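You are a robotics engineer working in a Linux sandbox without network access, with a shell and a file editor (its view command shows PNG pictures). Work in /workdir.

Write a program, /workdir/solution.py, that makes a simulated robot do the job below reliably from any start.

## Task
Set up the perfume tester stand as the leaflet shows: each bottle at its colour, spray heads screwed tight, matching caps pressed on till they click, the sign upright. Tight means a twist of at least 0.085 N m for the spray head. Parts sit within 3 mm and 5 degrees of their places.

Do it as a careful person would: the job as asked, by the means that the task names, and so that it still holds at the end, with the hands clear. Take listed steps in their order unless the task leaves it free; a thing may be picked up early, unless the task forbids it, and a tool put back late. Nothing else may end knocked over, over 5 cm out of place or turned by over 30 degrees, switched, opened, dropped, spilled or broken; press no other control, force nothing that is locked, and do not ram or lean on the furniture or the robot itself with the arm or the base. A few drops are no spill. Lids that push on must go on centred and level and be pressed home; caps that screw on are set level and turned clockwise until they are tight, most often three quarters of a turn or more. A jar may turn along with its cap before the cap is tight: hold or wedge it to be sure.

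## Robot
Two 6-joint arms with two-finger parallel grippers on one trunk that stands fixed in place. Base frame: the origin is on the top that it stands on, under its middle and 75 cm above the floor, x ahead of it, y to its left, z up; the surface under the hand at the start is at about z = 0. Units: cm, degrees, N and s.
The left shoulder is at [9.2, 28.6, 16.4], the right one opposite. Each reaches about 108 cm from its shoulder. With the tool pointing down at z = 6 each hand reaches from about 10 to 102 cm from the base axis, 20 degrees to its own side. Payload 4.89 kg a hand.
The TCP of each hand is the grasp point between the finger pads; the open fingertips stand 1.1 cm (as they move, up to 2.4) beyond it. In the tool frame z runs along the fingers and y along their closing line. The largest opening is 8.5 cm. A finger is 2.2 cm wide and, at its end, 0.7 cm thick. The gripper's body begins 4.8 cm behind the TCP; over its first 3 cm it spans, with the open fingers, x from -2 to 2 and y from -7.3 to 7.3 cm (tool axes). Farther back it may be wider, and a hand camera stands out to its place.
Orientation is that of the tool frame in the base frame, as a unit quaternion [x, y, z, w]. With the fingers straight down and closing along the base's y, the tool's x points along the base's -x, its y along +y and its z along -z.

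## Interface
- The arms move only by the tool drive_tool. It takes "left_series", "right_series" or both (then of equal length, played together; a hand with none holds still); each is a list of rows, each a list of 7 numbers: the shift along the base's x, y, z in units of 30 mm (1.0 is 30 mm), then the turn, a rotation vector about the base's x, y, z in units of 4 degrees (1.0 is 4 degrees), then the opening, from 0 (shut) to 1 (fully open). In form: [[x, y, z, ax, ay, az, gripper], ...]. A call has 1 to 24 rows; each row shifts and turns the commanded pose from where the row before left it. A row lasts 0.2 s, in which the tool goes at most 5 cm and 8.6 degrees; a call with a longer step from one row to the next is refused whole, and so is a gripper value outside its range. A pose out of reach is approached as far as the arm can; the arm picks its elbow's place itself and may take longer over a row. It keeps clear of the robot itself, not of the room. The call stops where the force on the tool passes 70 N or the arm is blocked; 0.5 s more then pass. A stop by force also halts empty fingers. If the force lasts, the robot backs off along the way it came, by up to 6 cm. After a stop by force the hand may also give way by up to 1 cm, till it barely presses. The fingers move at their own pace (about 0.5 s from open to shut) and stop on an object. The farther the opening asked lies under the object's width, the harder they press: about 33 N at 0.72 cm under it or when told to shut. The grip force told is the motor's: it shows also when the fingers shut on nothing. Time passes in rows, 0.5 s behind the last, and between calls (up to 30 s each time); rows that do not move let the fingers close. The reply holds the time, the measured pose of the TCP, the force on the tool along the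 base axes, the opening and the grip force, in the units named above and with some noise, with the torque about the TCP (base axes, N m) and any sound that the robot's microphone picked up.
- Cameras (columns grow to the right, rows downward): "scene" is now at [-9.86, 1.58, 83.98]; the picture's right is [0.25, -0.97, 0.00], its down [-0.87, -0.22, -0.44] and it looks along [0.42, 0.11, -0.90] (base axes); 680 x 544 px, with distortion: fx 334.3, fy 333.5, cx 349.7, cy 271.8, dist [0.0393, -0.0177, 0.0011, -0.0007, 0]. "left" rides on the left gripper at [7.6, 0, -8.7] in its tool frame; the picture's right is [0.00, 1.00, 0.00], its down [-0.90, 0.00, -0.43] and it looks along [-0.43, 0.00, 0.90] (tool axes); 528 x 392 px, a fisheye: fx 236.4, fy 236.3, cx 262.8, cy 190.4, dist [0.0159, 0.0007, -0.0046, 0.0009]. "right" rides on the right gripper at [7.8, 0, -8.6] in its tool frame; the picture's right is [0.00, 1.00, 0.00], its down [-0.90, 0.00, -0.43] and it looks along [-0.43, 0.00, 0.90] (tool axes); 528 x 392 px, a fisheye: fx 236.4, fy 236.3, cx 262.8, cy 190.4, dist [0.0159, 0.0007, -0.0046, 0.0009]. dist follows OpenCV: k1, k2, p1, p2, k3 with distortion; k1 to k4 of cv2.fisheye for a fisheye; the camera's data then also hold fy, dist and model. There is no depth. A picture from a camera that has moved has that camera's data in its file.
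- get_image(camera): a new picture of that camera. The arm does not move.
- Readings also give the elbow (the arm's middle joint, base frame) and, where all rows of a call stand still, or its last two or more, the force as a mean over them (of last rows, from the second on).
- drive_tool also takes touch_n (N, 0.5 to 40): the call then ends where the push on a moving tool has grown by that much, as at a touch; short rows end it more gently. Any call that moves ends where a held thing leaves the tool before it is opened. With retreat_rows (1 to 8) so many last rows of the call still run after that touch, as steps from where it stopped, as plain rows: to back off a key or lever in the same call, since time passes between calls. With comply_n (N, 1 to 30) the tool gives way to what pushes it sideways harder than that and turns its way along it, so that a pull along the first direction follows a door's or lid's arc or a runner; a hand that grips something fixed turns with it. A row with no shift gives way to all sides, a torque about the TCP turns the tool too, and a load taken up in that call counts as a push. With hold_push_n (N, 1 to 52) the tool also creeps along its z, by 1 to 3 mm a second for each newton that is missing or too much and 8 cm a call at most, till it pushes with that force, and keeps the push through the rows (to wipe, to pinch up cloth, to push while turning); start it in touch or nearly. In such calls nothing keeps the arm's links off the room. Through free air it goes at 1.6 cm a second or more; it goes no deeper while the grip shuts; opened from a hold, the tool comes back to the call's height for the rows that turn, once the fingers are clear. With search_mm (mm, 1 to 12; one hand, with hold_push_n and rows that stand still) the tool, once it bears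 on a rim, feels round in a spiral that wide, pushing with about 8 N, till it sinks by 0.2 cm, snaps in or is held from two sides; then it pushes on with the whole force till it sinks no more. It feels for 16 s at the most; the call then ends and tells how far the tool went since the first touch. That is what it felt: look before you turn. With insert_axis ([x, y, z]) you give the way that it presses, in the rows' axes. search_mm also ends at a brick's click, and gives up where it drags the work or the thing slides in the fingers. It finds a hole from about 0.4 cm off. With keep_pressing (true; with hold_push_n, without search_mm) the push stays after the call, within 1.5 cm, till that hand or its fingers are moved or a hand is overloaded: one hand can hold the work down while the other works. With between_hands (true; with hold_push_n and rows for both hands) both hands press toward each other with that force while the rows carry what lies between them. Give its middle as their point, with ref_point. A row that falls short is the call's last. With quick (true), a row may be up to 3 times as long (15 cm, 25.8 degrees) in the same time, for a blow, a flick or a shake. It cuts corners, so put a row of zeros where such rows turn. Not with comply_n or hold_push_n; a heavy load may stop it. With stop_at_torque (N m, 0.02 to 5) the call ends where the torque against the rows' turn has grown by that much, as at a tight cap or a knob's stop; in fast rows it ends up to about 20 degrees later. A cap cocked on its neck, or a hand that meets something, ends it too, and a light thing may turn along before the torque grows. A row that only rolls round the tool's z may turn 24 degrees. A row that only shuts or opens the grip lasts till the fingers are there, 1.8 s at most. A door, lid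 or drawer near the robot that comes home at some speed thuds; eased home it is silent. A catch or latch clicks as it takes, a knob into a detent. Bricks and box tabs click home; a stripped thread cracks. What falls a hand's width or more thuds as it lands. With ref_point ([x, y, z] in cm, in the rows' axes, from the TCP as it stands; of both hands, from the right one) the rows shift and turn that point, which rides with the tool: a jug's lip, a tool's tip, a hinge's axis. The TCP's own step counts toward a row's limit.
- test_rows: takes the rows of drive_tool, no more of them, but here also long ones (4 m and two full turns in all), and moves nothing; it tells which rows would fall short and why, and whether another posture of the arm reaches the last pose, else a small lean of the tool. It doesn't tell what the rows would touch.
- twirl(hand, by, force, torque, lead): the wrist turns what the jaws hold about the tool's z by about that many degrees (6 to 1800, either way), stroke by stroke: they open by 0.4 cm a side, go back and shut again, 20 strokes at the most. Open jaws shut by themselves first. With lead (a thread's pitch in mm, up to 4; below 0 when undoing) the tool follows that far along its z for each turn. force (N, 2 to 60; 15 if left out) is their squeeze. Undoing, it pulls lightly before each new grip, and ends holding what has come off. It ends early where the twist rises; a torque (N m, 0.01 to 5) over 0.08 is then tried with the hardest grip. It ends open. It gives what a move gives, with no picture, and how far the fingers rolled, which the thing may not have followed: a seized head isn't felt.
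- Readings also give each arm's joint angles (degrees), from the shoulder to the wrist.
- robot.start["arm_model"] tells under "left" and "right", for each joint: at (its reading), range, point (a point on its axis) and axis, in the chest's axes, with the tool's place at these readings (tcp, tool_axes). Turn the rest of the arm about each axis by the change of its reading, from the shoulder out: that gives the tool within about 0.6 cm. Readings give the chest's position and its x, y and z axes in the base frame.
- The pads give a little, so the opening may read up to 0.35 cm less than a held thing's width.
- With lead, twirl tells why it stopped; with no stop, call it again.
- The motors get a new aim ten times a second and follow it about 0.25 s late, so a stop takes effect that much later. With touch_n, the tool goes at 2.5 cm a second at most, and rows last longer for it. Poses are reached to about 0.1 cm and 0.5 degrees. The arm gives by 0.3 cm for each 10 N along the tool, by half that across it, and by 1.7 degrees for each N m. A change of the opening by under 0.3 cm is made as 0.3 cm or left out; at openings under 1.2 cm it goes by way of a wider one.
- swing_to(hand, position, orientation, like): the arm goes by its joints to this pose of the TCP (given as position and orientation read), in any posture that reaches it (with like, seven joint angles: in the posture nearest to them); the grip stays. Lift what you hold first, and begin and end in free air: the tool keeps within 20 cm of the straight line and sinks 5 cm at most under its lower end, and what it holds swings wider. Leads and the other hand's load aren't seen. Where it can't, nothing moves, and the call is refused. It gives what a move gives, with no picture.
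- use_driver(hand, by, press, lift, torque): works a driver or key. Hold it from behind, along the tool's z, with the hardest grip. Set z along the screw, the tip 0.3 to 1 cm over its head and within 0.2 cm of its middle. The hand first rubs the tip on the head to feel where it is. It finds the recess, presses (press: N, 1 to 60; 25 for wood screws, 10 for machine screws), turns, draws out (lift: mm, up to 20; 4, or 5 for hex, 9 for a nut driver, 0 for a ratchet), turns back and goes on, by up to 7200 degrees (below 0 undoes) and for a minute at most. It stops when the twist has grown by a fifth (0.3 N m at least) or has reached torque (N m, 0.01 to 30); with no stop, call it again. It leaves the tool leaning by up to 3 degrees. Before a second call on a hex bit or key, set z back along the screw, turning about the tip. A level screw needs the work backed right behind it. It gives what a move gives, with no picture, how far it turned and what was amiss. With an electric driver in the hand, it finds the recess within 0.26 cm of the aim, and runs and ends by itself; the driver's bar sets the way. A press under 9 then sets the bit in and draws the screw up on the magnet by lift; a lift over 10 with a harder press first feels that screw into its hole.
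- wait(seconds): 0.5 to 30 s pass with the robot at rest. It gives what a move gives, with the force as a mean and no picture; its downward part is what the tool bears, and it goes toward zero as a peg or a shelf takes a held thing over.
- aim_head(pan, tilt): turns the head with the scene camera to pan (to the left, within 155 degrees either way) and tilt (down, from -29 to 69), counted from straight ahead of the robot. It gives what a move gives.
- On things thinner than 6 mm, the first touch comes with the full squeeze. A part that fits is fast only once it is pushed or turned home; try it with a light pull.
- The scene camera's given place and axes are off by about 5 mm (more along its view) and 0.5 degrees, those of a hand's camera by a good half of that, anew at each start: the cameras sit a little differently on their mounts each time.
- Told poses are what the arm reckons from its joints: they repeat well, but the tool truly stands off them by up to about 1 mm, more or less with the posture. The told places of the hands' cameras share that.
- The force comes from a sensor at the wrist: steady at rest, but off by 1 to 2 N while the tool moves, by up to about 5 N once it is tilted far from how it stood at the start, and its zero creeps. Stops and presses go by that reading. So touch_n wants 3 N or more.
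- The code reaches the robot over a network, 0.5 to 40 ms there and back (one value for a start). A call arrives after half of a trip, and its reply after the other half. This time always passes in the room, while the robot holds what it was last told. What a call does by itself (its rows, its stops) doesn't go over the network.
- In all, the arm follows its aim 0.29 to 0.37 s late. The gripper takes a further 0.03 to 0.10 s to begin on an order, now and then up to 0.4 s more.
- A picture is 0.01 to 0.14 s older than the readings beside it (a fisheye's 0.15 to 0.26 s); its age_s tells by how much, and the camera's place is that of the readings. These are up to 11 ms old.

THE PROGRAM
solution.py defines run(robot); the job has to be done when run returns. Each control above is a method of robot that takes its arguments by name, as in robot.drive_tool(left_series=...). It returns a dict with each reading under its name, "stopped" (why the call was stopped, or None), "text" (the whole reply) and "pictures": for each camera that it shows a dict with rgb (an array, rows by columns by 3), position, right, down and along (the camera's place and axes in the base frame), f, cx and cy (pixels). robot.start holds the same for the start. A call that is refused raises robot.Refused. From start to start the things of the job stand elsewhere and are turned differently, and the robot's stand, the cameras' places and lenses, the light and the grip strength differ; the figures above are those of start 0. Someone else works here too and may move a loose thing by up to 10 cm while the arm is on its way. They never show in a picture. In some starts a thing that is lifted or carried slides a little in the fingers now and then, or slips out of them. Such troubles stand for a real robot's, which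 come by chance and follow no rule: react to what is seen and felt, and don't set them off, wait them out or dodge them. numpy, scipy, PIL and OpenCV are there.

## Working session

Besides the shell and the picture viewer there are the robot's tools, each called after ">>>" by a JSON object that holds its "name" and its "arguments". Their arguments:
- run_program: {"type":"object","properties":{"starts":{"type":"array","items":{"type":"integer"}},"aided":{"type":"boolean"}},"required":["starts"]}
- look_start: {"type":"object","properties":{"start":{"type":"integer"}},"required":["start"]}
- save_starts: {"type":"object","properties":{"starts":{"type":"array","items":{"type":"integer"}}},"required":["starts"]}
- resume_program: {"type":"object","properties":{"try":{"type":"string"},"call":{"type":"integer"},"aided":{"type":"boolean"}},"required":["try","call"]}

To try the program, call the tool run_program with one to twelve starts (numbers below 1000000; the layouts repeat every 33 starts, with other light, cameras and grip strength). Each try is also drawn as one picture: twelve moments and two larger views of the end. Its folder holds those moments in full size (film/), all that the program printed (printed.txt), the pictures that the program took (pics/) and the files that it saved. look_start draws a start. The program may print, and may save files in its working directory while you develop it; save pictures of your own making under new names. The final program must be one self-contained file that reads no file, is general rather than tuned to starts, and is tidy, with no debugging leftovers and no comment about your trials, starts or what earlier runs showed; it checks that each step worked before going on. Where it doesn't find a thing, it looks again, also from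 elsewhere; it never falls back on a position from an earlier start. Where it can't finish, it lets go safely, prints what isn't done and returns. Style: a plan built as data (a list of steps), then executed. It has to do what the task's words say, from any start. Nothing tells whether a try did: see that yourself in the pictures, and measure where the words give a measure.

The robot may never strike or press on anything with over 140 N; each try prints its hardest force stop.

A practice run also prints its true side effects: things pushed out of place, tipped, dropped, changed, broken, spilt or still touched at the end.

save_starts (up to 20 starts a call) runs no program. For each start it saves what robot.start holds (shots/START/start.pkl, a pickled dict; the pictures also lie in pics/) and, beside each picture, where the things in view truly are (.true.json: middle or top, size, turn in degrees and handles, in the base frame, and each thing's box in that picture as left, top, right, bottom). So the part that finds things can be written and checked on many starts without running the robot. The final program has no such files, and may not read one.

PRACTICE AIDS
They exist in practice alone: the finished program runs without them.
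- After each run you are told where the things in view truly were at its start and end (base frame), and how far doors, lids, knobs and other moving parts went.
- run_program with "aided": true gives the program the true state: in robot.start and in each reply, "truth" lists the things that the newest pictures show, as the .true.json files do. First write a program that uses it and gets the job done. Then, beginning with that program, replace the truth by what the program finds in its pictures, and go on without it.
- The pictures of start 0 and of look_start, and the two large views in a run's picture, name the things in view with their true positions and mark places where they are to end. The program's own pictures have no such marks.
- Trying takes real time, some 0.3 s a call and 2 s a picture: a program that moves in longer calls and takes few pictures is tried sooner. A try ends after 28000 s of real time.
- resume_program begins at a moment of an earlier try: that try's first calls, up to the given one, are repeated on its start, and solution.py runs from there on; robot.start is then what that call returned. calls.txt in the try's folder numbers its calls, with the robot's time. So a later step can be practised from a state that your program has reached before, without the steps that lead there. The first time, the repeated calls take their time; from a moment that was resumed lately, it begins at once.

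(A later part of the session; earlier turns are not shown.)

```bash
cd /workdir; wc -l src/* dev/*.py; cat src/p1* src/p2*
```

```text
    85 src/p1_geometry.py
   231 src/p2_shapes.py
   192 src/p3_views.py
   197 src/p4_finding.py
   142 src/p5_arm.py
   126 src/p6_hand.py
   290 src/p7_scene.py
   137 src/p8_planner.py
   388 src/p9_job.py
    24 dev/base0.py
    48 dev/base1.py
    48 dev/base2.py
    52 dev/cam0.py
    45 dev/data.py
     5 dev/ed.py
   113 dev/exp6.py
     4 dev/exp7.py
    77 dev/hooks.py
    20 dev/layouts.py
  1788 dev/lib.py
    12 dev/m1.py
    10 dev/m2.py
    20 dev/m3.py
   127 dev/meas.py
     8 dev/mont.py
    39 dev/offline.py
    26 dev/rv.py
     1 dev/short.py
     4 dev/show.py
    21 dev/summ.py
     6 dev/survey2.py
    36 dev/survey_prog.py
    21 dev/t_crop.py
    27 dev/t_find.py
    36 dev/t_grip.py
    26 dev/t_parts.py
    34 dev/t_plan.py
    16 dev/t_self.py
    15 dev/tmp.py
  4497 total
"""Sets up the perfume tester stand: bottles, spray heads, caps and sign, in the leaflet's order.

The hand cameras find every thing by fitting its outline to the pictures.  A small planner picks
grasps and routes that keep clear of all that was seen; parts that lie awkwardly are first moved
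or stood up.  Lengths are in cm, angles in degrees, and poses are 4 x 4 matrices in the base frame.
"""
from contextlib import suppress
from dataclasses import dataclass
from functools import lru_cache, partial
from itertools import product

import cv2
import numpy as np
from scipy import ndimage
from scipy.spatial.transform import Rotation

X, Y, Z = np.eye(3)


class Setback(Exception):
    """A move or a check went wrong; the step can be tried again after a new look."""


# ---------------------------------------------------------------------------------- poses

def unit(vectors):
    return vectors / (np.linalg.norm(vectors, axis=-1, keepdims=True) + 1e-12)


def shift(*offset):
    pose = np.eye(4)
    pose[:3, 3] = np.ravel(offset)
    return pose


def turn(axis, degrees):
    pose = np.eye(4)
    pose[:3, :3] = Rotation.from_rotvec(unit(np.asarray(axis, float)) * degrees, degrees=True).as_matrix()
    return pose


def turn_about(point, axis, degrees):
    return shift(point) @ turn(axis, degrees) @ shift(-np.asarray(point))


def turn_onto(source, target):
    """The shortest turn that takes one direction onto another."""
    axis = np.cross(source, target)
    return turn(axis if np.linalg.norm(axis) > 1e-9 else X, angle_between(source, target))


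def inverse(pose):
    return np.linalg.inv(pose)


def to_world(pose, points):
    return points @ np.swapaxes(pose[..., :3, :3], -1, -2) + (pose[..., None, :3, 3] if pose.ndim > 2 else pose[:3, 3])


def to_local(pose, points):
    return (points - pose[:3, 3]) @ pose[:3, :3]


def angle_between(a, b):
    return np.degrees(np.arccos(np.clip((unit(a) * unit(b)).sum(-1), -1, 1)))


def turn_between(a, b):
    """The rotation vector, in the base frame, that takes pose a to pose b."""
    return Rotation.from_matrix(b[..., :3, :3] @ np.swapaxes(a[..., :3, :3], -1, -2)).as_rotvec(degrees=True)


def tilt(pose):
    return angle_between(pose[..., :3, 2], Z)


def heading(vector):
    return np.degrees(np.arctan2(vector[1], vector[0]))


def pointing_down(position, yaw=0.0):
    """A tool pose with the fingers down; at yaw 0 the camera is on the side of the robot."""
    return shift(position) @ turn(Z, yaw) @ turn(Y, 180)


# ---------------------------------------------------------------------------------- shapes

COLOURS = ("pink", "yellow", "blue", "green")
BOTTLE_WIDTH, BOTTLE_SHOULDER, BOTTLE_HEIGHT = 3.6, 6.23, 7.6
CAP_WIDTH, CAP_HEIGHT = 3.27, 3.8
COLLAR_WIDTH, COLLAR_FOOT, COLLAR_TOP, HEAD_HEIGHT = 2.36, 4.57, 6.23, 7.6
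SIGN_WIDTH, SIGN_THICKNESS, SIGN_HEIGHT = 12.0, 0.5, 15.0
STAND_TOP, POCKET_FLOOR, SLOT_FLOOR, SLOT_DEPTH = 3.6, 1.2, 1.6, 2.0
POCKET_PITCH, POCKET_ROW, LABEL_ROW, SLOT_ROW = 6.4, -1.2, -4.5, 4.4
BOARD_TOP, RACK_ROW, RACK_TOP, RACK_PITCH = 0.8, 4.3, 5.8, 7.2
HOLDER_ROW, HOLDER_MIDDLE, HOLDER_TOP = 10.5, 7.0, 2.6


class Shape:
    """Solids to keep clear of and edge samples to find in pictures, in a thing's own frame.

    An edge sample has a point, a tangent, the normals of its two faces, a radius of rounding, the
    direction that leaves its paint, and the name of that paint ("own" is the thing's colour).
    """

    def __init__(self):
        self.solids, self._samples = [], []

    def edge(self, points, tangent, faces, outward, paint, radius=0.0):
        vectors = [np.broadcast_to(np.asarray(v, float), points.shape) for v in (points, tangent, *faces, outward)]
        self._samples.append((*vectors, np.full(len(points), radius), np.full(len(points), paint, object)))

    def line(self, a, b, faces, outward, paint, radius=0.0, spacing=0.45):
        count = int(np.clip(np.linalg.norm(b - a) / spacing, 1, 16))
        steps = (np.arange(count) + 0.5) / count
        self.edge(a + (b - a) * (0.04 + 0.92 * steps)[:, None], unit(b - a), faces, outward, paint, radius)

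    def ring(self, centre, radius, paint, up=Z, rounding=0.0, flat=False):
        angles = np.linspace(0, 2 * np.pi, int(np.clip(16 * radius, 4, 24)), endpoint=False)
        radial = np.outer(np.cos(angles), X) + np.outer(np.sin(angles), Y)
        faces, outward = ((up, up), radial) if flat else ((up, radial), up + radial)
        self.edge(centre + radial * (radius - rounding) - up * rounding, np.cross(Z, radial), faces, outward, paint, rounding)

    def patch(self, centre, u, v, paint):
        normal = unit(np.cross(u, v))
        for side, along in ((u, v), (-u, v), (v, u), (-v, u)):
            self.line(centre + side - along, centre + side + along, (normal, normal), unit(side), paint)

    def box(self, low, high, paint, rounding=0.0):
        centre, half = np.add(high, low) / 2, np.subtract(high, low) / 2
        self.solids.append((False, centre, half))
        for k, a, b in product(range(3), (1, -1), (1, -1)):
            along, first, second = np.roll(np.eye(3), -k, axis=0) * [[1], [a], [b]]
            middle, reach = centre + (first + second) * (half - rounding), along * (half - rounding)
            self.line(middle - reach, middle + reach, (first, second), first + second, paint, rounding)

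    def cylinder(self, low, high, radius, paint, ends=(-1, 1), rounding=0.0):
        self.solids.append((True, Z * (low + high) / 2, np.array([radius, radius, (high - low) / 2])))
        for side in (1, -1):
            self.line(Z * low, Z * high, (0 * Z, 0 * Z), side * X, paint, side * radius, spacing=0.3)
        for end in ends:
            self.ring(Z * (high if end > 0 else low), radius, paint, Z * end, rounding if end > 0 else 0.0)

    def finished(self):
        (self.points, self.tangents, self.first, self.second, self.outward,
         self.radii, self.paints) = (np.concatenate(column) for column in zip(*self._samples))
        corners = np.array([c + s * h for _, c, h in self.solids for s in (1, -1)])
        self.centre = (corners.max(0) + corners.min(0)) / 2
        self.reach = np.linalg.norm(corners.max(0) - self.centre)
        return self

    def distance(self, points):
        """Signed distance from points of the own frame to the solids."""
        nearest = np.inf
        for is_round, centre, half in self.solids:
            x, y, z = np.moveaxis(np.abs(points - centre), -1, 0)
            gaps = (np.hypot(x, y) - half[0], z - half[2]) if is_round else (x - half[0], y - half[1], z - half[2])
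            outside = np.sqrt(sum(np.maximum(gap, 0) ** 2 for gap in gaps))
            nearest = np.minimum(nearest, outside + np.minimum(np.maximum.reduce(gaps), 0))
        return nearest

    def depth(self, eye, ways, grow):
        """How far each ray from the eye goes till it meets the solids, grown by so much."""
        nearest, ways = np.full(len(ways), np.inf), ways + 1e-9
        for is_round, centre, half in self.solids:
            start, half = eye - centre, half + grow
            a, b = (-half - start) / ways, (half - start) / ways
            enter, leave = np.minimum(a, b).max(1), np.maximum(a, b).min(1)
            if is_round:
                square, mixed = (ways[:, :2] ** 2).sum(1), ways[:, :2] @ start[:2]
                root = np.sqrt(np.maximum(mixed ** 2 - square * (start[:2] @ start[:2] - half[0] ** 2), 0))
                enter, leave = np.maximum(enter, (-mixed - root) / square), np.minimum(leave, (root - mixed) / square)
            nearest = np.where((leave > enter) & (enter > 0), np.minimum(nearest, enter), nearest)
        return nearest

    def outline(self, eye):
        """The edge samples that face the eye: their numbers, points and ways out of their paint."""
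        sight = eye - self.points
        across = np.cross(self.tangents, sight)
        span, length = np.linalg.norm(across, axis=1), np.linalg.norm(sight, axis=1)
        limb = ~self.first.any(1)
        toward = unit(np.cross(across, self.tangents))
        across = unit(across) * np.sign(np.where(limb, self.radii, (across * self.outward).sum(1)))[:, None]
        radii = np.abs(self.radii)[:, None]
        points = self.points + radii * unit(across + toward * radii / span[:, None])
        first, second = ((sight * face).sum(1) / length for face in (self.first, self.second))
        flat = (self.first == self.second).all(1)
        shown = limb | (np.maximum(first, second) > 0.2) & (flat | (first * second < 0) | (self.radii == 0))
        crease = ~flat & (np.minimum(first, second) > 0)
        chosen = np.flatnonzero(shown & (span > 0.3 * length))
        return chosen, points[chosen], across[chosen], crease[chosen]


def pocket_x(colour):
    return (COLOURS.index(colour) - 1.5) * POCKET_PITCH


def bottle_shape():
    shape, half = Shape(), BOTTLE_WIDTH / 2
    shape.box((-half, -half, 0), (half, half, BOTTLE_SHOULDER), "own", rounding=0.32)
    shape.cylinder(BOTTLE_SHOULDER, BOTTLE_HEIGHT, 0.88, "own", ends=(1,), rounding=0.05)
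    shape.ring(Z * BOTTLE_HEIGHT, 0.57, "dark", flat=True)
    for face in (X, -X, Y, -Y):
        shape.patch(face * half + Z * 4.25, np.cross(Z, face) * 1.41, Z * 1.13, "white")
    return shape.finished()


def cap_shape():
    shape = Shape()
    shape.cylinder(0, CAP_HEIGHT, CAP_WIDTH / 2, "own", rounding=0.19)
    return shape.finished()


def head_shape():
    shape = Shape()
    shape.cylinder(0, COLLAR_FOOT, 0.16, "grey", ends=(-1,))
    shape.cylinder(COLLAR_FOOT, COLLAR_TOP, COLLAR_WIDTH / 2, "grey")
    shape.cylinder(COLLAR_TOP, HEAD_HEIGHT, 0.69, "grey", ends=(1,), rounding=0.07)
    return shape.finished()


def sign_shape():
    shape, half = Shape(), np.array([SIGN_WIDTH, SIGN_THICKNESS, 0]) / 2
    shape.box(-half, half + Z * SIGN_HEIGHT, "grey")
    for face in (Y, -Y):
        shape.patch(face * half + Z * 13.53, np.cross(Z, face) * 5.77, Z * 1.25, "dark")
    return shape.finished()


def stand_shape():
    shape = Shape()
    shape.box((-13.5, -5.8, 0), (13.5, 5.8, STAND_TOP), "grey")
    for colour in COLOURS:
        shape.patch(np.array([pocket_x(colour), POCKET_ROW, STAND_TOP]), X * 1.87, Y * 1.87, "any")
        shape.patch(np.array([pocket_x(colour), LABEL_ROW, STAND_TOP]), X * 2.49, Y * 0.89, colour)
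    shape.patch(np.array([0, SLOT_ROW, STAND_TOP]), X * 6.05, Y * 0.29, "dark")
    return shape.finished()


def board_shape():
    shape = Shape()
    shape.box((-12.5, -14.5, 0), (12.5, 14.5, BOARD_TOP), "wood")
    shape.box((RACK_ROW - 1.3, -13.5, BOARD_TOP), (RACK_ROW + 1.3, 13.5, RACK_TOP), "any")
    shape.box((HOLDER_ROW - 1.1, HOLDER_MIDDLE - 7, BOARD_TOP), (HOLDER_ROW + 1.1, HOLDER_MIDDLE + 7, HOLDER_TOP), "any")
    for k in range(4):
        shape.ring(np.array([RACK_ROW, (k - 1.5) * RACK_PITCH, RACK_TOP]), 0.41, "dark", flat=True)
    return shape.finished()


def mast_shape():
    shape = Shape()
    shape.cylinder(0, 90, 6.0, "dark")
    return shape.finished()


SHAPES = {"bottle": bottle_shape(), "cap": cap_shape(), "head": head_shape(), "sign": sign_shape(),
          "stand": stand_shape(), "board": board_shape(), "mast": mast_shape()}


@dataclass(eq=False)
class Thing:
    """Something in the room.  Its frame has z along its axis and the origin in the middle of its foot."""
    kind: str
    pose: np.ndarray
    colour: str = None
    held: bool = False
    clicked: bool = False
    screwed: float = 0.0

    @property
    def shape(self):
        return SHAPES[self.kind]

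    @property
    def centre(self):
        return to_world(self.pose, self.shape.centre)

    @property
    def axis(self):
        return self.pose[:3, 2]

    def paint_numbers(self, samples):
        return np.array([PAINTS.index(self.colour if name == "own" else name) for name in self.shape.paints[samples]])

    def at(self, pose):
        return Thing(self.kind, pose, self.colour, self.held)

    def distance(self, points):
        return self.shape.distance(to_local(self.pose, points))

    def depth(self, eye, ways, grow):
        depths, sight = np.full(len(ways), np.inf), self.centre - eye
        near = np.flatnonzero(sight @ sight - (ways @ sight) ** 2 < (self.shape.reach + grow) ** 2)
        if len(near):
            depths[near] = self.shape.depth(to_local(self.pose, eye), ways[near] @ self.pose[:3, :3], grow)
        return depths

    def __str__(self):
        name = "spray head" if self.kind == "head" else self.kind
        return f"{self.colour} {name}" if self.colour else name


@lru_cache
def hull_points(kind):
    """Points on the surface of a part, to keep it clear of other things while it is carried."""
    points = []
    for is_round, centre, half in SHAPES[kind].solids:
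        axes = [np.linspace(-1, 1, int(np.ceil(2 * h / 1.3)) + 1) for h in half]
        if is_round:
            grid = [(np.cos(a), np.sin(a), z) for a in np.arange(8) * np.pi / 4 for z in axes[2]]
        else:
            grid = [p for p in product(*axes) if np.abs(p).max() == 1]
        points.append(centre + half * np.array(grid))
    return np.concatenate(points)
```

```bash
cd /workdir; cat src/p5* src/p6* src/p7*
```

```text
# ---------------------------------------------------------------------------------- arm model

FULL_OPENING = 8.5
SELF_GAP = 3.0
ROW_SHIFT, ROW_TURN = 4.0, 7.5


def fingertip(width):
    """How far beyond the TCP the fingertips stand at this opening; they travel on an arc."""
    return np.sqrt(5.75 ** 2 - (width / 2 - 0.57) ** 2) - 3.3


def between(a, b, count):
    return [np.add(a, np.subtract(b, a) * step) for step in np.linspace(0, 1, count)]


@lru_cache
def gripper_balls(width):
    """Rows of (x, y, z, radius) in the tool frame that cover the gripper and its camera."""
    half, tip = width / 2, fingertip(width)
    swing = np.arctan2(tip + 3.3, half - 0.57) - np.radians(49.9)
    crank = (3.06 + 3.15 * np.cos(swing) + 0.4 * np.sin(swing), -8.35 + 3.15 * np.sin(swing) - 0.4 * np.cos(swing))
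    finger = [(x, half + y, tip - z, 0) for x, y, z in product((-1.1, -0.37, 0.37, 1.1), (0, 0.75), (0, 0.7, 1.6, 2.6, 3.7))]
    finger += [(x, half + 1.0, tip - z, 0.36) for x, z in product((-0.4, 0.4), (0.9, 1.8, 2.7, 3.6))]
    for x in (-0.8, 0.8):
        finger += between((x, half + 0.75, tip - 4.35, 0.6), (x, half + 1.7, tip - 4.5, 0.6), 2)
        finger += between((x, half + 2.5, tip - 4.8, 0.7), (x, *crank, 0.8), 5)
        finger += between((1.85 * x, 1.32, -7.6, 0.55), (1.85 * x, 0.75 * half + 0.9, tip - 5.9, 0.55), 4)
    finger += [(0, 2.7, -8.2, 1.6), (0, 1.0, -6.3, 1.6), (-4.8, 1.0, -9.0, 1.1), (-4.8, 1.0, -11.0, 1.1),
               (7.3, 0.7, -9.7, 1.3), (8.4, 0.7, -9.0, 1.2), (8.8, 0.7, -10.2, 1.3), (5.2, 0.4, -11.4, 0.8)]
    body = [(2.9 * np.cos(a), 2.9 * np.sin(a), -11.0, 1.0) for a in np.arange(12) * np.pi / 6]
    body += [(0, 0, -z, 3.95) for z in (13.5, 16, 18.5, 21)]
    return np.vstack([finger, np.multiply(finger, (1, -1, 1, 1)), body])


def balls_along(a, b, radius, count):
    """Balls along the line from a to b, for many such lines at once."""
    centres = a[:, None] + (b - a)[:, None] * np.linspace(0, 1, count)[:, None]
    return np.concatenate([centres, np.full((len(a), count, 1), radius)], axis=2)


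def gap_to_rod(balls, a, b, radius):
    """The smallest gap between each set of balls and its rod from a to b."""
    offsets, rod = balls[..., :3] - a[:, None], (b - a)[:, None]
    along = np.clip((offsets * rod).sum(-1) / (rod ** 2).sum(-1), 0, 1)
    return (np.linalg.norm(offsets - along[..., None] * rod, axis=-1) - balls[..., 3]).min(1) - radius


class Arm:
    """Closed-form kinematics of one arm, elbow up, for many tool poses at once."""

    def __init__(self, name, start):
        model = start["arm_model"][name]
        base, shoulder, _, elbow, wrist, fork, flange = np.array(model["point"])
        across, roll = np.array(model["axis"])[[1, 5]]
        self.side = 1 if name == "left" else -1
        self.base = base + start["chest position"]
        self.limits = np.delete(np.array(model["range"]), 2, axis=0)
        self.upper, self.fore = (np.linalg.norm(np.cross(link, across)) for link in (elbow - shoulder, wrist - elbow))
        self.offset, self.link = abs((fork - base) @ across), abs((flange - fork) @ roll)
        self.tool = np.linalg.norm(np.cross(model["tcp"] - fork, roll))

    def solve(self, poses):
        """Joint angles (NaN out of reach), and the directions and points that lay the arm out."""
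        tool_x, tool_z = poses[:, :3, 0], poses[:, :3, 2]
        wrist = poses[:, :3, 3] - self.tool * tool_z - self.base
        with np.errstate(invalid="ignore"):
            bearing = np.arctan2(wrist[:, 1], wrist[:, 0]) + self.side * np.arcsin(self.offset / np.hypot(*wrist[:, :2].T))
            ahead = np.outer(np.cos(bearing), X) + np.outer(np.sin(bearing), Y)
            across = np.cross(Z, ahead)
            link = unit(np.cross(tool_z, across))
            fork = wrist - self.link * link
            out, up = (fork * ahead).sum(1), fork[:, 2]
            bend = np.arccos((out ** 2 + up ** 2 - self.upper ** 2 - self.fore ** 2) / (2 * self.upper * self.fore))
        lean = np.arctan2(out, up) - np.arctan2(self.fore * np.sin(bend), self.upper + self.fore * np.cos(bend))
        joints = np.degrees(np.stack([
            -self.side * bearing, lean, bend, lean + bend + np.arctan2(link[:, 2], (link * ahead).sum(1)),
            np.pi / 2 + self.side * np.arcsin(np.clip((tool_z * across).sum(1), -1, 1)),
            self.side * np.arctan2((np.cross(link, tool_x) * tool_z).sum(1), -(link * tool_x).sum(1))], axis=1))
        elbow = self.upper * (ahead * np.sin(lean)[:, None] + np.outer(np.cos(lean), Z))
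        return joints, -self.side * across, self.base + elbow, self.base + fork, self.base + wrist

    def joints(self, poses):
        return self.solve(poses)[0]

    def body(self, poses, width):
        """For each pose: balls that cover gripper and wrist, balls that cover the rest, and the room to its own limits."""
        joints, inward, elbow, fork, wrist = self.solve(poses)
        base, local = np.broadcast_to(self.base, elbow.shape), gripper_balls(round(width, 1))
        gripper = np.concatenate([to_world(poses, local[:, :3]), np.broadcast_to(local[:, 3:], (len(poses), len(local), 1))], axis=2)
        knuckle, shoulder = fork - self.offset * inward, base + 13.8 * inward
        wrists = np.concatenate([balls_along(knuckle - inward, fork, 4.5, 5), balls_along(fork, wrist, 4.5, 4),
                                 balls_along(wrist, wrist - 2 * poses[:, :3, 2], 4.5, 2)], axis=1)
        rods = [(base - 14 * Z, base + 2 * Z, 6.5, 4), (base + 4 * inward, base + 15.8 * inward, 6.2, 4),
                (shoulder, elbow + 13.8 * inward, 5.2, 10), (elbow + 2 * inward, elbow + 14 * inward, 6.0, 4),
                (elbow, knuckle, 4.3, 10)]
        bulk = gripper[:, local[:, 3] > 0.65]
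        gaps = [gap_to_rod(np.concatenate([bulk, wrists], axis=1), *rod[:3]) for rod in rods[:3]]
        gaps.append(gap_to_rod(bulk, *rods[4][:3]) + 1.0)
        angles = np.column_stack([joints - self.limits[:, 0] - 4, self.limits[:, 1] - 3 - joints, joints[:, 2] - 12,
                                  68 - np.abs(joints[:, 4] - 90)])
        spare = np.minimum(angles.min(1) / 2, np.min(gaps, axis=0) - SELF_GAP)
        return np.concatenate([gripper, wrists], axis=1), np.concatenate([balls_along(*rod) for rod in rods], axis=1), spare

    def glide(self, start, goal, curved):
        """Poses, a row apart, along which the wrist joints turn evenly: straight, or on an arc about the base."""
        ends = []
        for pose in (start, goal):
            offset, bearing = pose[:3, 3] - self.base, -self.side * self.joints(pose[None])[0, 0]
            wrist = Rotation.from_matrix((turn(Z, -bearing) @ pose @ turn(Y, 180))[:3, :3]).as_euler("YXZ", degrees=True)
            ends.append([*offset, heading(offset), np.hypot(*offset[:2]), bearing - heading(offset), *wrist])

        def poses_along(count):
            x, y, z, angle, radius, lead, *wrist = np.linspace(*ends, count + 1).T
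            if curved:
                x, y = radius * np.cos(np.radians(angle)), radius * np.sin(np.radians(angle))
            poses = np.tile(np.eye(4), (count + 1, 1, 1))
            poses[:, :3, :3] = (Rotation.from_euler("Z", heading((x, y)) + lead, degrees=True)
                                * Rotation.from_euler("YXZ", np.column_stack(wrist), degrees=True)).as_matrix()
            poses[:, :3, 3] = self.base + np.column_stack([x, y, z])
            return poses @ turn(Y, 180)

        probe = poses_along(24)
        return poses_along(int(np.ceil(24 * row_lengths(probe[:-1], probe[1:]).max() + 1e-6)))[1:]


def row_lengths(a, b, step=ROW_SHIFT):
    """How many rows it takes from pose a to pose b."""
    return np.maximum(np.linalg.norm(b[..., :3, 3] - a[..., :3, 3], axis=-1) / step,
                      np.linalg.norm(turn_between(a, b), axis=-1) / ROW_TURN)


def straight(start, goal, step=ROW_SHIFT):
    """Poses, a row apart, on the straight way from start to goal."""
    count = int(np.ceil(row_lengths(start, goal, step) + 1e-6))
    shares = np.arange(1, count + 1)[:, None] / count
    poses = np.tile(start, (count, 1, 1))
    poses[:, :3, :3] = Rotation.from_rotvec(shares * turn_between(start, goal), degrees=True).as_matrix() @ start[:3, :3]
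    poses[:, :3, 3] += shares * (goal[:3, 3] - start[:3, 3])
    return poses


# ---------------------------------------------------------------------------------- hands

ROWS_PER_CALL = 22
GIVE = 0.045  # cm that the arm yields for each newton


def raised(pose, by):
    return shift(Z * by) @ pose


class Hand:
    """One arm with its gripper and camera: its last readings, and what it holds.

    The grip is the tool's pose in the frame of the load.
    """

    def __init__(self, robot, name):
        self.robot, self.name, self.arm = robot, name, Arm(name, robot.start)
        self.mount, self.calibrated, self.touched = np.zeros(6), False, None
        self.opening, self.load, self.grip, self.held_width = FULL_OPENING, None, None, 0.0
        self.read(robot.start)
        self.eye = to_local(self.pose, np.array(robot.start["pictures"][name]["position"]))

    def read(self, reply):
        self.reply, self.width = reply, reply[f"{self.name}_width"]
        self.pose = shift(reply[f"{self.name}_position"])
        self.pose[:3, :3] = Rotation.from_quat(reply[f"{self.name}_orientation"]).as_matrix()
        if self.touched and any(sound in str(reply.get("heard")) for sound in ("click", "snap")):
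            self.touched.clicked = True
        if self.load is None:
            return
        load, load.pose = self.load, self.pose @ inverse(self.grip)
        if self.width < 0.2:
            load.held, self.load = False, None
            raise Setback(f"the {load} slipped out of the fingers")
        if abs(self.width - self.held_width) > 0.3:
            self.held_width = self.width
            raise Setback(f"the {load} shifted in the fingers")

    def call(self, control, **arguments):
        """Runs one of the robot's controls; gives the reason why it stopped early, if it did."""
        try:
            self.read(getattr(self.robot, control)(**arguments))
        except self.robot.Refused as refusal:
            raise Setback(f"the robot refused a move: {refusal}") from refusal
        return self.reply["stopped"]

    def send(self, poses, **options):
        """Drives through the poses, a row each, from where the tool is."""
        before = np.concatenate([self.pose[None], poses[:-1]])
        rows = np.column_stack([(poses - before)[:, :3, 3] / 3, turn_between(before, poses) / 4,
                                np.full(len(poses), self.opening / FULL_OPENING)])
        return self.call("drive_tool", **{f"{self.name}_series": rows.tolist()}, **options)

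    def stay(self, rows=2, **options):
        return self.send(np.repeat(self.pose[None], rows, axis=0), **options)

    def follow(self, poses, **options):
        """Drives along the poses and comes to rest; gives the reason why it stopped early, if it did."""
        for first in range(0, len(poses), ROWS_PER_CALL):
            part = poses[first:first + ROWS_PER_CALL]
            stopped = self.send(np.concatenate([straight(self.pose, part[0]), part[1:], part[-1:]]), **options)
            if stopped:
                return stopped
            if row_lengths(self.pose, part[-1]) > 0.5:
                return "it fell short"
        return None

    def move(self, poses, **options):
        """Like follow, where any stop is a setback."""
        stopped = self.follow(poses, **options)
        if stopped:
            raise Setback(f"the {self.name} hand was stopped: {stopped}")

    def move_to(self, pose, step=ROW_SHIFT, **options):
        self.move(straight(self.pose, pose, step), **options)

    def feel_to(self, pose, force=4, step=0.3):
        """Goes slowly to the pose or till it touches something; gives how far short it ended."""
        self.follow(straight(self.pose, pose, step), touch_n=force)
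        return np.linalg.norm(pose[:3, 3] - self.pose[:3, 3])

    def push(self, force, rows=6, **options):
        """Pushes straight down, then eases off; gives the height that the tool got to."""
        self.stay(rows, hold_push_n=force, insert_axis=[0, 0, -1], **options)
        reached = self.pose
        self.send(raised(reached, GIVE * max(self.reply[f"{self.name}_force"][2], 0))[None])
        return reached[2, 3]

    def set_fingers(self, opening):
        self.opening = min(opening, FULL_OPENING)
        self.stay(1)

    def take(self, thing, grip, width):
        """Shuts the fingers on the thing and checks that they stop at its width."""
        opening = self.opening
        self.set_fingers(0)
        if abs(self.width - width) > 0.3:
            self.stay(3)
        if abs(self.width - width) > 0.3:
            found = self.width
            self.set_fingers(opening)
            raise Setback(f"the fingers shut to {found:.1f} cm on the {thing}")
        self.load, self.touched, self.grip, self.held_width = thing, thing, grip, self.width
        thing.pose, thing.held = self.pose @ inverse(grip), True

    def let_go(self, opening):
        self.load.held, self.load = False, None
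        self.set_fingers(opening)

    def look(self, close=True):
        return View(self.robot.get_image(camera=self.name)["pictures"][self.name], self, close)

    def check_grip(self, view, others):
        """Measures how the load really sits in the fingers: much as it did, or slid down."""
        load, options = self.load, []
        spread, sags = (EDGE_ON, [0]) if load.kind == "sign" else (IN_GRIP, (0, 0.3, 0.6, 0.9, 1.2))
        for sag in sags:
            rating, pose = rated_fit([view], load.at(raised(load.pose, -sag)), others, spread, (5, 3, 2), self.pose)
            options.append((rating - 0.03 * (sag > 0), pose))
        rating, pose = max(options, key=lambda option: option[0])
        if rating < 0.24:
            raise Setback(f"the {load} doesn't sit in the fingers as it should")
        load.pose, self.grip = pose, inverse(pose) @ self.pose


# ---------------------------------------------------------------------------------- the scene

TRANSIT_GAP, LEAST_GAP, FINGER_ROOM, CLUTTER_HEIGHT = 2.0, 0.1, 0.3, 27.0
PARKING = {"left": pointing_down((57, 33, 46)), "right": pointing_down((6, -82, 46), -110)}
SWEEPS = (  # x, y, z and backward lean of the tool for the pictures of a survey; the later ones look from elsewhere
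    ((40, 40, 30.5, 22), (40, 24, 30.5, 22), (40, 8, 30.5, 22), (40, -12, 30.5, 22), (30, -12, 30.5, 0), (30, 12, 30.5, 0),
     (32, 36, 30.5, 0)),
    ((34, 46, 24, 22), (36, 32, 24, 10), (38, 17, 24, 22), (38, 1, 24, 10), (36, -20, 28, 10), (24, -16, 28, 22),
     (22, 2, 26, 22), (24, 18, 24, 22), (27, 30, 24, 12)))
WANTED = [("bottle", colour, 1) for colour in COLOURS] + [("cap", colour, 1) for colour in COLOURS] + [("head", None, 4)]


def way_out(pose):
    """The direction in which the fingers come to a part and leave with it."""
    return pose[:3, 2] if tilt(pose) < 30 else Z


class TableMap:
    """Where the cloth was seen.  All else is clutter, taken as a steep hill of unknown height."""

    def __init__(self):
        self.low = np.array([-6, -60, 0])
        self.cells = self.low + np.stack(np.meshgrid(np.arange(90), np.arange(140), [0], indexing="ij"), axis=-1)[:, :, 0]
        self.bare = np.zeros(self.cells.shape[:2], bool)
        self.room = np.full(self.bare.shape, -CLUTTER_HEIGHT)

    def covered_by(self, things, height, margin):
        return np.any([thing.distance(self.cells + Z * height) < margin for thing in things], axis=0)

    def add(self, views, things):
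        points = self.cells.reshape(-1, 3)
        cloth, counts = np.zeros((2, len(points)))
        for view in views:
            shown, rows, columns = view.shows(points, things)
            cloth += shown * view.paints[PAINTS.index("cloth"), rows, columns]
            counts += shown
        bare = (cloth > 0.5 * counts).reshape(self.bare.shape) | self.covered_by(things, 0.4, 1.5)
        self.bare |= ndimage.binary_opening(ndimage.binary_closing(bare, iterations=2), iterations=2)
        edge = np.flatnonzero(self.bare.sum(0) > 10).max()
        free = self.bare.copy()
        free[:, edge - 2:edge + 12] = True  # the air beside the table's edge
        self.room = ndimage.distance_transform_edt(free) - ndimage.distance_transform_edt(~free)

    def distance(self, points):
        room = ndimage.map_coordinates(self.room, np.moveaxis((points - self.low)[..., :2], -1, 0), order=1, mode="nearest")
        height = points[..., 2]
        return np.minimum(height, np.maximum(0.95 * (room + height / 3), height - CLUTTER_HEIGHT))

    def free_spots(self, things, count):
        """Level places with the most room around them, apart from each other."""
        board = self.covered_by([thing for thing in things if thing.kind == "board"], 0.4, 0)
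        step = ndimage.binary_dilation(board) & ~ndimage.binary_erosion(board)
        room = ndimage.distance_transform_edt(self.bare & ~step & ~self.covered_by(things, 2.0, 0.8))
        room[(self.cells[..., 0] < 16) | (self.cells[..., 0] > 46)] = 0
        for _ in range(count):
            best = np.unravel_index(room.argmax(), room.shape)
            if room[best] < 3.5:
                return
            yield self.cells[best]
            room[np.linalg.norm(self.cells - self.cells[best], axis=2) < 8] = 0


class Scene:
    """All that is known of the room, and the moves through it that touch nothing."""

    def __init__(self, robot):
        self.hands = {name: Hand(robot, name) for name in PARKING}
        self.things, self.table, self.mast = [], TableMap(), Thing("mast", np.eye(4))
        self.seated = {}  # (kind, colour of the place): the thing and its pose in the stand's frame
        self.freshly_surveyed = False

    def other(self, hand):
        return next(other for other in self.hands.values() if other is not hand)

    def all_of(self, kind, colour=None):
        return [thing for thing in self.things if thing.kind == kind and colour in (None, thing.colour)]

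    def the(self, kind, colour=None):
        if not self.all_of(kind, colour):
            raise Setback(f"the {Thing(kind, None, colour)} is nowhere to be seen")
        return self.all_of(kind, colour)[0]

    def besides(self, *things):
        return [thing for thing in self.things if thing not in things]

    def at_rest(self, but=None):
        return [thing for thing in self.besides(but) if not thing.held]

    def loose(self, thing):
        return not (thing.held or thing.kind in FIXTURES or thing in [seated for seated, _ in self.seated.values()])

    def follow_stand(self):
        for thing, local in self.seated.values():
            thing.pose = self.the("stand").pose @ local

    # ------------------------------------------------------------------------------ keeping clear

    def gaps(self, hand, poses, width, ignore=None, load=None, leeway=0.0):
        """For each tool pose, the least room around the hand; minus infinity where the robot itself is in the way.

        The load is given as points in the tool's frame.  The leeway narrows the margins to the robot itself.
        """
        near, links, spare = hand.arm.body(poses, width)
        usable = spare > -leeway
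        gaps, poses, near, links = np.full(len(poses), -np.inf), poses[usable], near[usable], links[usable]
        near[..., 3] += 0.03 * np.maximum(np.linalg.norm(near[..., :3] - poses[:, None, :3, 3], axis=2) - 3, 0)
        bulk = np.concatenate([near[:, (near[:1, :, 3] > 1.5).any(0)], links], axis=1)
        if load is not None:
            near = np.concatenate([near, np.pad(to_world(poses, load), ((0, 0), (0, 0), (0, 1)))], axis=1)
        centres = near[..., :3]
        room = self.table.distance(centres)
        for thing in self.besides(ignore, hand.load):
            close = ((centres - thing.centre) ** 2).sum(2) < (thing.shape.reach + near[..., 3] + 2 * TRANSIT_GAP) ** 2
            room[close] = np.minimum(room[close], thing.distance(centres[close]))
        other = self.other(hand)
        theirs = np.concatenate(other.arm.body(other.pose[None], other.width)[:2], axis=1)[0]
        theirs = np.vstack([theirs[theirs[:, 3] > 1.5], [*to_world(other.pose, -4 * Z), 8]])
        apart = np.linalg.norm(bulk[:, :, None, :3] - theirs[:, :3], axis=3) - bulk[..., 3:] - theirs[:, 3]
        spare = np.min([apart.min((1, 2)) - 2.5, (self.mast.distance(centres) - near[..., 3]).min(1) - 1.5,
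                        (self.mast.distance(links[..., :3]) - links[..., 3]).min(1) - 0.3], axis=0)
        gaps[usable] = np.where(spare > -leeway, (room - near[..., 3]).min(1), -np.inf)
        return gaps

    def opening_for(self, hand, tool, width, thing):
        """An opening that leaves the fingers about as much room outside as inside."""
        poses = np.array([shift(way_out(thing.pose) * height) @ tool for height in (0, 1, 3)])
        roomy = (room for room in (0.7, 0.55, 0.4) if self.gaps(hand, poses, width + 2 * room, thing, leeway=2).min() > room - 0.2)
        return width + 2 * next(roomy, FINGER_ROOM)

    def headroom(self, thing, place):
        """How high over the place the thing is well clear of all around it."""
        points = to_world(place, hull_points(thing.kind))
        clear = (height for height in np.arange(2, 9, 0.25)
                 if all(other.distance(points + Z * height).min() > 1.5 for other in self.besides(thing)))
        return next(clear, 9)

    def route(self, hand, goal, width):
        """The lowest clear way to the goal, as poses that rise, and poses that cross and come down."""
        start, wide = hand.pose, max(width, hand.width)
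        load = None if hand.load is None else to_local(hand.grip, hull_points(hand.load.kind))
        for leeway, height, curved in product((0, 0.8), np.arange(min(start[2, 3], goal[2, 3]), 54, 3), (False, True)):
            first, last = (raised(pose, max(height - pose[2, 3], 0)) for pose in (start, goal))
            gaps = partial(self.gaps, hand, load=load, leeway=leeway)
            if gaps(np.array([first, last]), wide).min() < TRANSIT_GAP:
                continue
            across = hand.arm.glide(first, last, curved)
            if gaps(across, wide).min() >= TRANSIT_GAP and gaps(straight(last, goal, 1.5), width).min() >= LEAST_GAP:
                return straight(start, first), np.concatenate([across, across[-1:], straight(last, goal)])
        return None

    def go(self, hand, goals, opening=None):
        """Goes to the first of the goals that has a clear way; gives its number."""
        for number, goal in enumerate(goals):
            route = self.route(hand, goal, hand.width if opening is None else opening)
            if route is not None:
                if row_lengths(hand.pose, route[0][-1]) > 0.05:
                    hand.move(route[0])
                hand.opening = hand.opening if opening is None else opening
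                hand.move(route[1])
                return number
        raise Setback(f"the {hand.name} hand has no clear way")

    def park(self, hand):
        if hand.load is None and row_lengths(hand.pose, PARKING[hand.name]) > 1:
            self.go(hand, [PARKING[hand.name]], FULL_OPENING)

    def bring_in(self, hand):
        """Gets the other hand out of the way and this one's camera ready."""
        self.park(self.other(hand))
        if not hand.calibrated:
            self.calibrate(hand, [])

    # ------------------------------------------------------------------------------ looking

    def look_from(self, hand, poses):
        """Pictures from those of the poses, or from a little higher, that the hand can get to."""
        views = []
        for pose in poses:
            goals = [raised(pose, by) for by in (0, 4, 8, 14)]
            opening = FULL_OPENING if hand.load is None else None
            if any(self.route(hand, goal, opening or hand.width) for goal in goals):
                self.go(hand, goals, opening)
                views.append(hand.look(close=False))
                if hand.load is not None:
                    views[-1].cover(hand.load)
        if len(views) < 2:
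            raise Setback(f"the {hand.name} hand has no clear way to look around")
        return views

    def look_at(self, hand, thing, then):
        """A close picture of the thing from where it shows best and the next pose is near."""
        poses = np.array([pointing_down(to_world(then, Z * 2), yaw) @ turn(Y, lean) @ shift(-Z * distance)
                          for yaw, lean, distance in product(range(0, 360, 30), (-15, 0, 20), (7, 10, 14, 19))])
        poses = poses[self.gaps(hand, poses, FULL_OPENING) > TRANSIT_GAP]
        points, costs = to_world(thing.pose, hull_points(thing.kind)), []
        for pose in poses:
            eye = to_world(pose, hand.eye)
            hidden = np.any([other.depth(eye, unit(points - eye), 0.1) < np.linalg.norm(points - eye, axis=1) - 0.5
                             for other in self.besides(thing)], axis=0)
            roll = np.ptp(np.nan_to_num(hand.arm.joints(np.array([pose, then]))[:, 5]))
            costs.append(hidden.mean() + 0.02 * np.linalg.norm(eye - thing.centre) + 0.0006 * roll)
        self.go(hand, poses[np.argsort(costs)[:12]], FULL_OPENING)
        return hand.look()

    def confirm(self, view, thing, spread):
        """Brings the thing's pose up to date from a close picture that must bear it out."""
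        rating, pose = rated_fit([view], thing.at(thing.pose), self.besides(thing), spread, (8, 5, 3, 2))
        if rating < 0.35:
            raise Setback(f"the {thing} isn't where it was")
        thing.pose = pose

    def check_neighbours(self, view, thing):
        """Makes sure that no loose part has been moved since the survey, and may be in the fingers' way."""
        for other in filter(self.loose, self.besides(thing)):
            if np.linalg.norm(other.centre - thing.centre) < 16 and not self.freshly_surveyed:
                trial, rest = other.at(other.pose), self.besides(other)
                fit([view], [trial], rest, RESTING, (4, 2))
                shares = view.support(trial, rest)
                if len(shares) > 30 and shares.mean() < 0.25:
                    raise Setback(f"the {other} isn't where it was")

    def calibrate(self, hand, views):
        """Finds how the camera sits on its mount, from pictures of the stand with the wrist turned three ways."""
        stand = self.the("stand")
        middle = stand.pose[:3, 3]
        bearing = heading(middle - hand.arm.base) + 14 * hand.arm.side
        views = views + self.look_from(hand, [pointing_down(middle + Z * height, bearing + yaw) @ shift(-4 * X)
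                                              for yaw, height in ((-90, 17), (0, 26), (90, 17))])
        others = self.at_rest()
        if self.other(hand).calibrated:
            fit(views, [stand], others, (0.01, 0.01, 0, 0, 0, 0.02), (10, 8, 6, 4, 3, 2, 1.5), with_mount=True)
        else:
            fit(views, [stand, self.the("board")], others, SLIDING, (8, 6, 4, 3, 2, 1.5), with_mount=True)
        if support(views[-3:], stand, others) < 0.5:
            hand.mount = np.zeros(6)
            raise Setback("the stand isn't where it was")
        hand.calibrated = True

    def missing(self):
        return [(kind, colour, count - len(self.all_of(kind, colour))) for kind, colour, count in WANTED
                if len(self.all_of(kind, colour)) < count]

    def survey(self, hand):
        """Checks all that is known and looks for all that isn't, from further places while something is missing."""
        self.park(self.other(hand))
        for sweep in SWEEPS:
            views = self.look_from(hand, [pointing_down(place) @ turn(Y, lean) for *place, lean in sweep])
            if self.update_fixtures(views):
                self.table.add(views, self.at_rest())
                if not hand.calibrated:
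                    self.calibrate(hand, views)
                self.update_parts(views)
                self.table.add(views, self.at_rest())
                if not self.missing() and self.all_of("sign"):
                    break
        self.freshly_surveyed = True

    def update_fixtures(self, views):
        for kind in FIXTURES:
            for fixture in self.all_of(kind):
                fit(views, [fixture], self.at_rest(), SLIDING, (6, 4, 3, 2))
                if support(views, fixture, self.at_rest()) < 0.5:
                    self.things.remove(fixture)
            if not self.all_of(kind):
                found = find(Space(views, [], 0.8, 4), kind, None, [thing for thing in self.things if thing.kind in FIXTURES])
                if not found:
                    return False
                fit(views, found, [], SLIDING, (3, 2))
                self.things += found
        self.follow_stand()
        return True

    def update_parts(self, views):
        for place, (thing, _) in list(self.seated.items()):
            shares = np.concatenate([view.support(thing, self.at_rest()) for view in views])
            felt = thing.kind == "head" or thing.clicked
            if not felt and len(shares) > 40 and shares.mean() < 0.22:
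                del self.seated[place]
        for thing in filter(self.loose, list(self.things)):
            rating, thing.pose = rated_fit(views, thing.at(thing.pose), self.at_rest(thing), RESTING, (3, 2))
            if rating < ENOUGH_SUPPORT[thing.kind] + 0.07:
                self.things.remove(thing)
        if not self.all_of("sign"):
            self.things += find_sign(views, self.the("board"), self.the("stand"), self.at_rest())
        if self.missing():
            space = Space(views, self.at_rest(), 0.4, 11)
            for kind, colour, count in self.missing():
                self.things += find(space, kind, colour, self.at_rest(), count)
```

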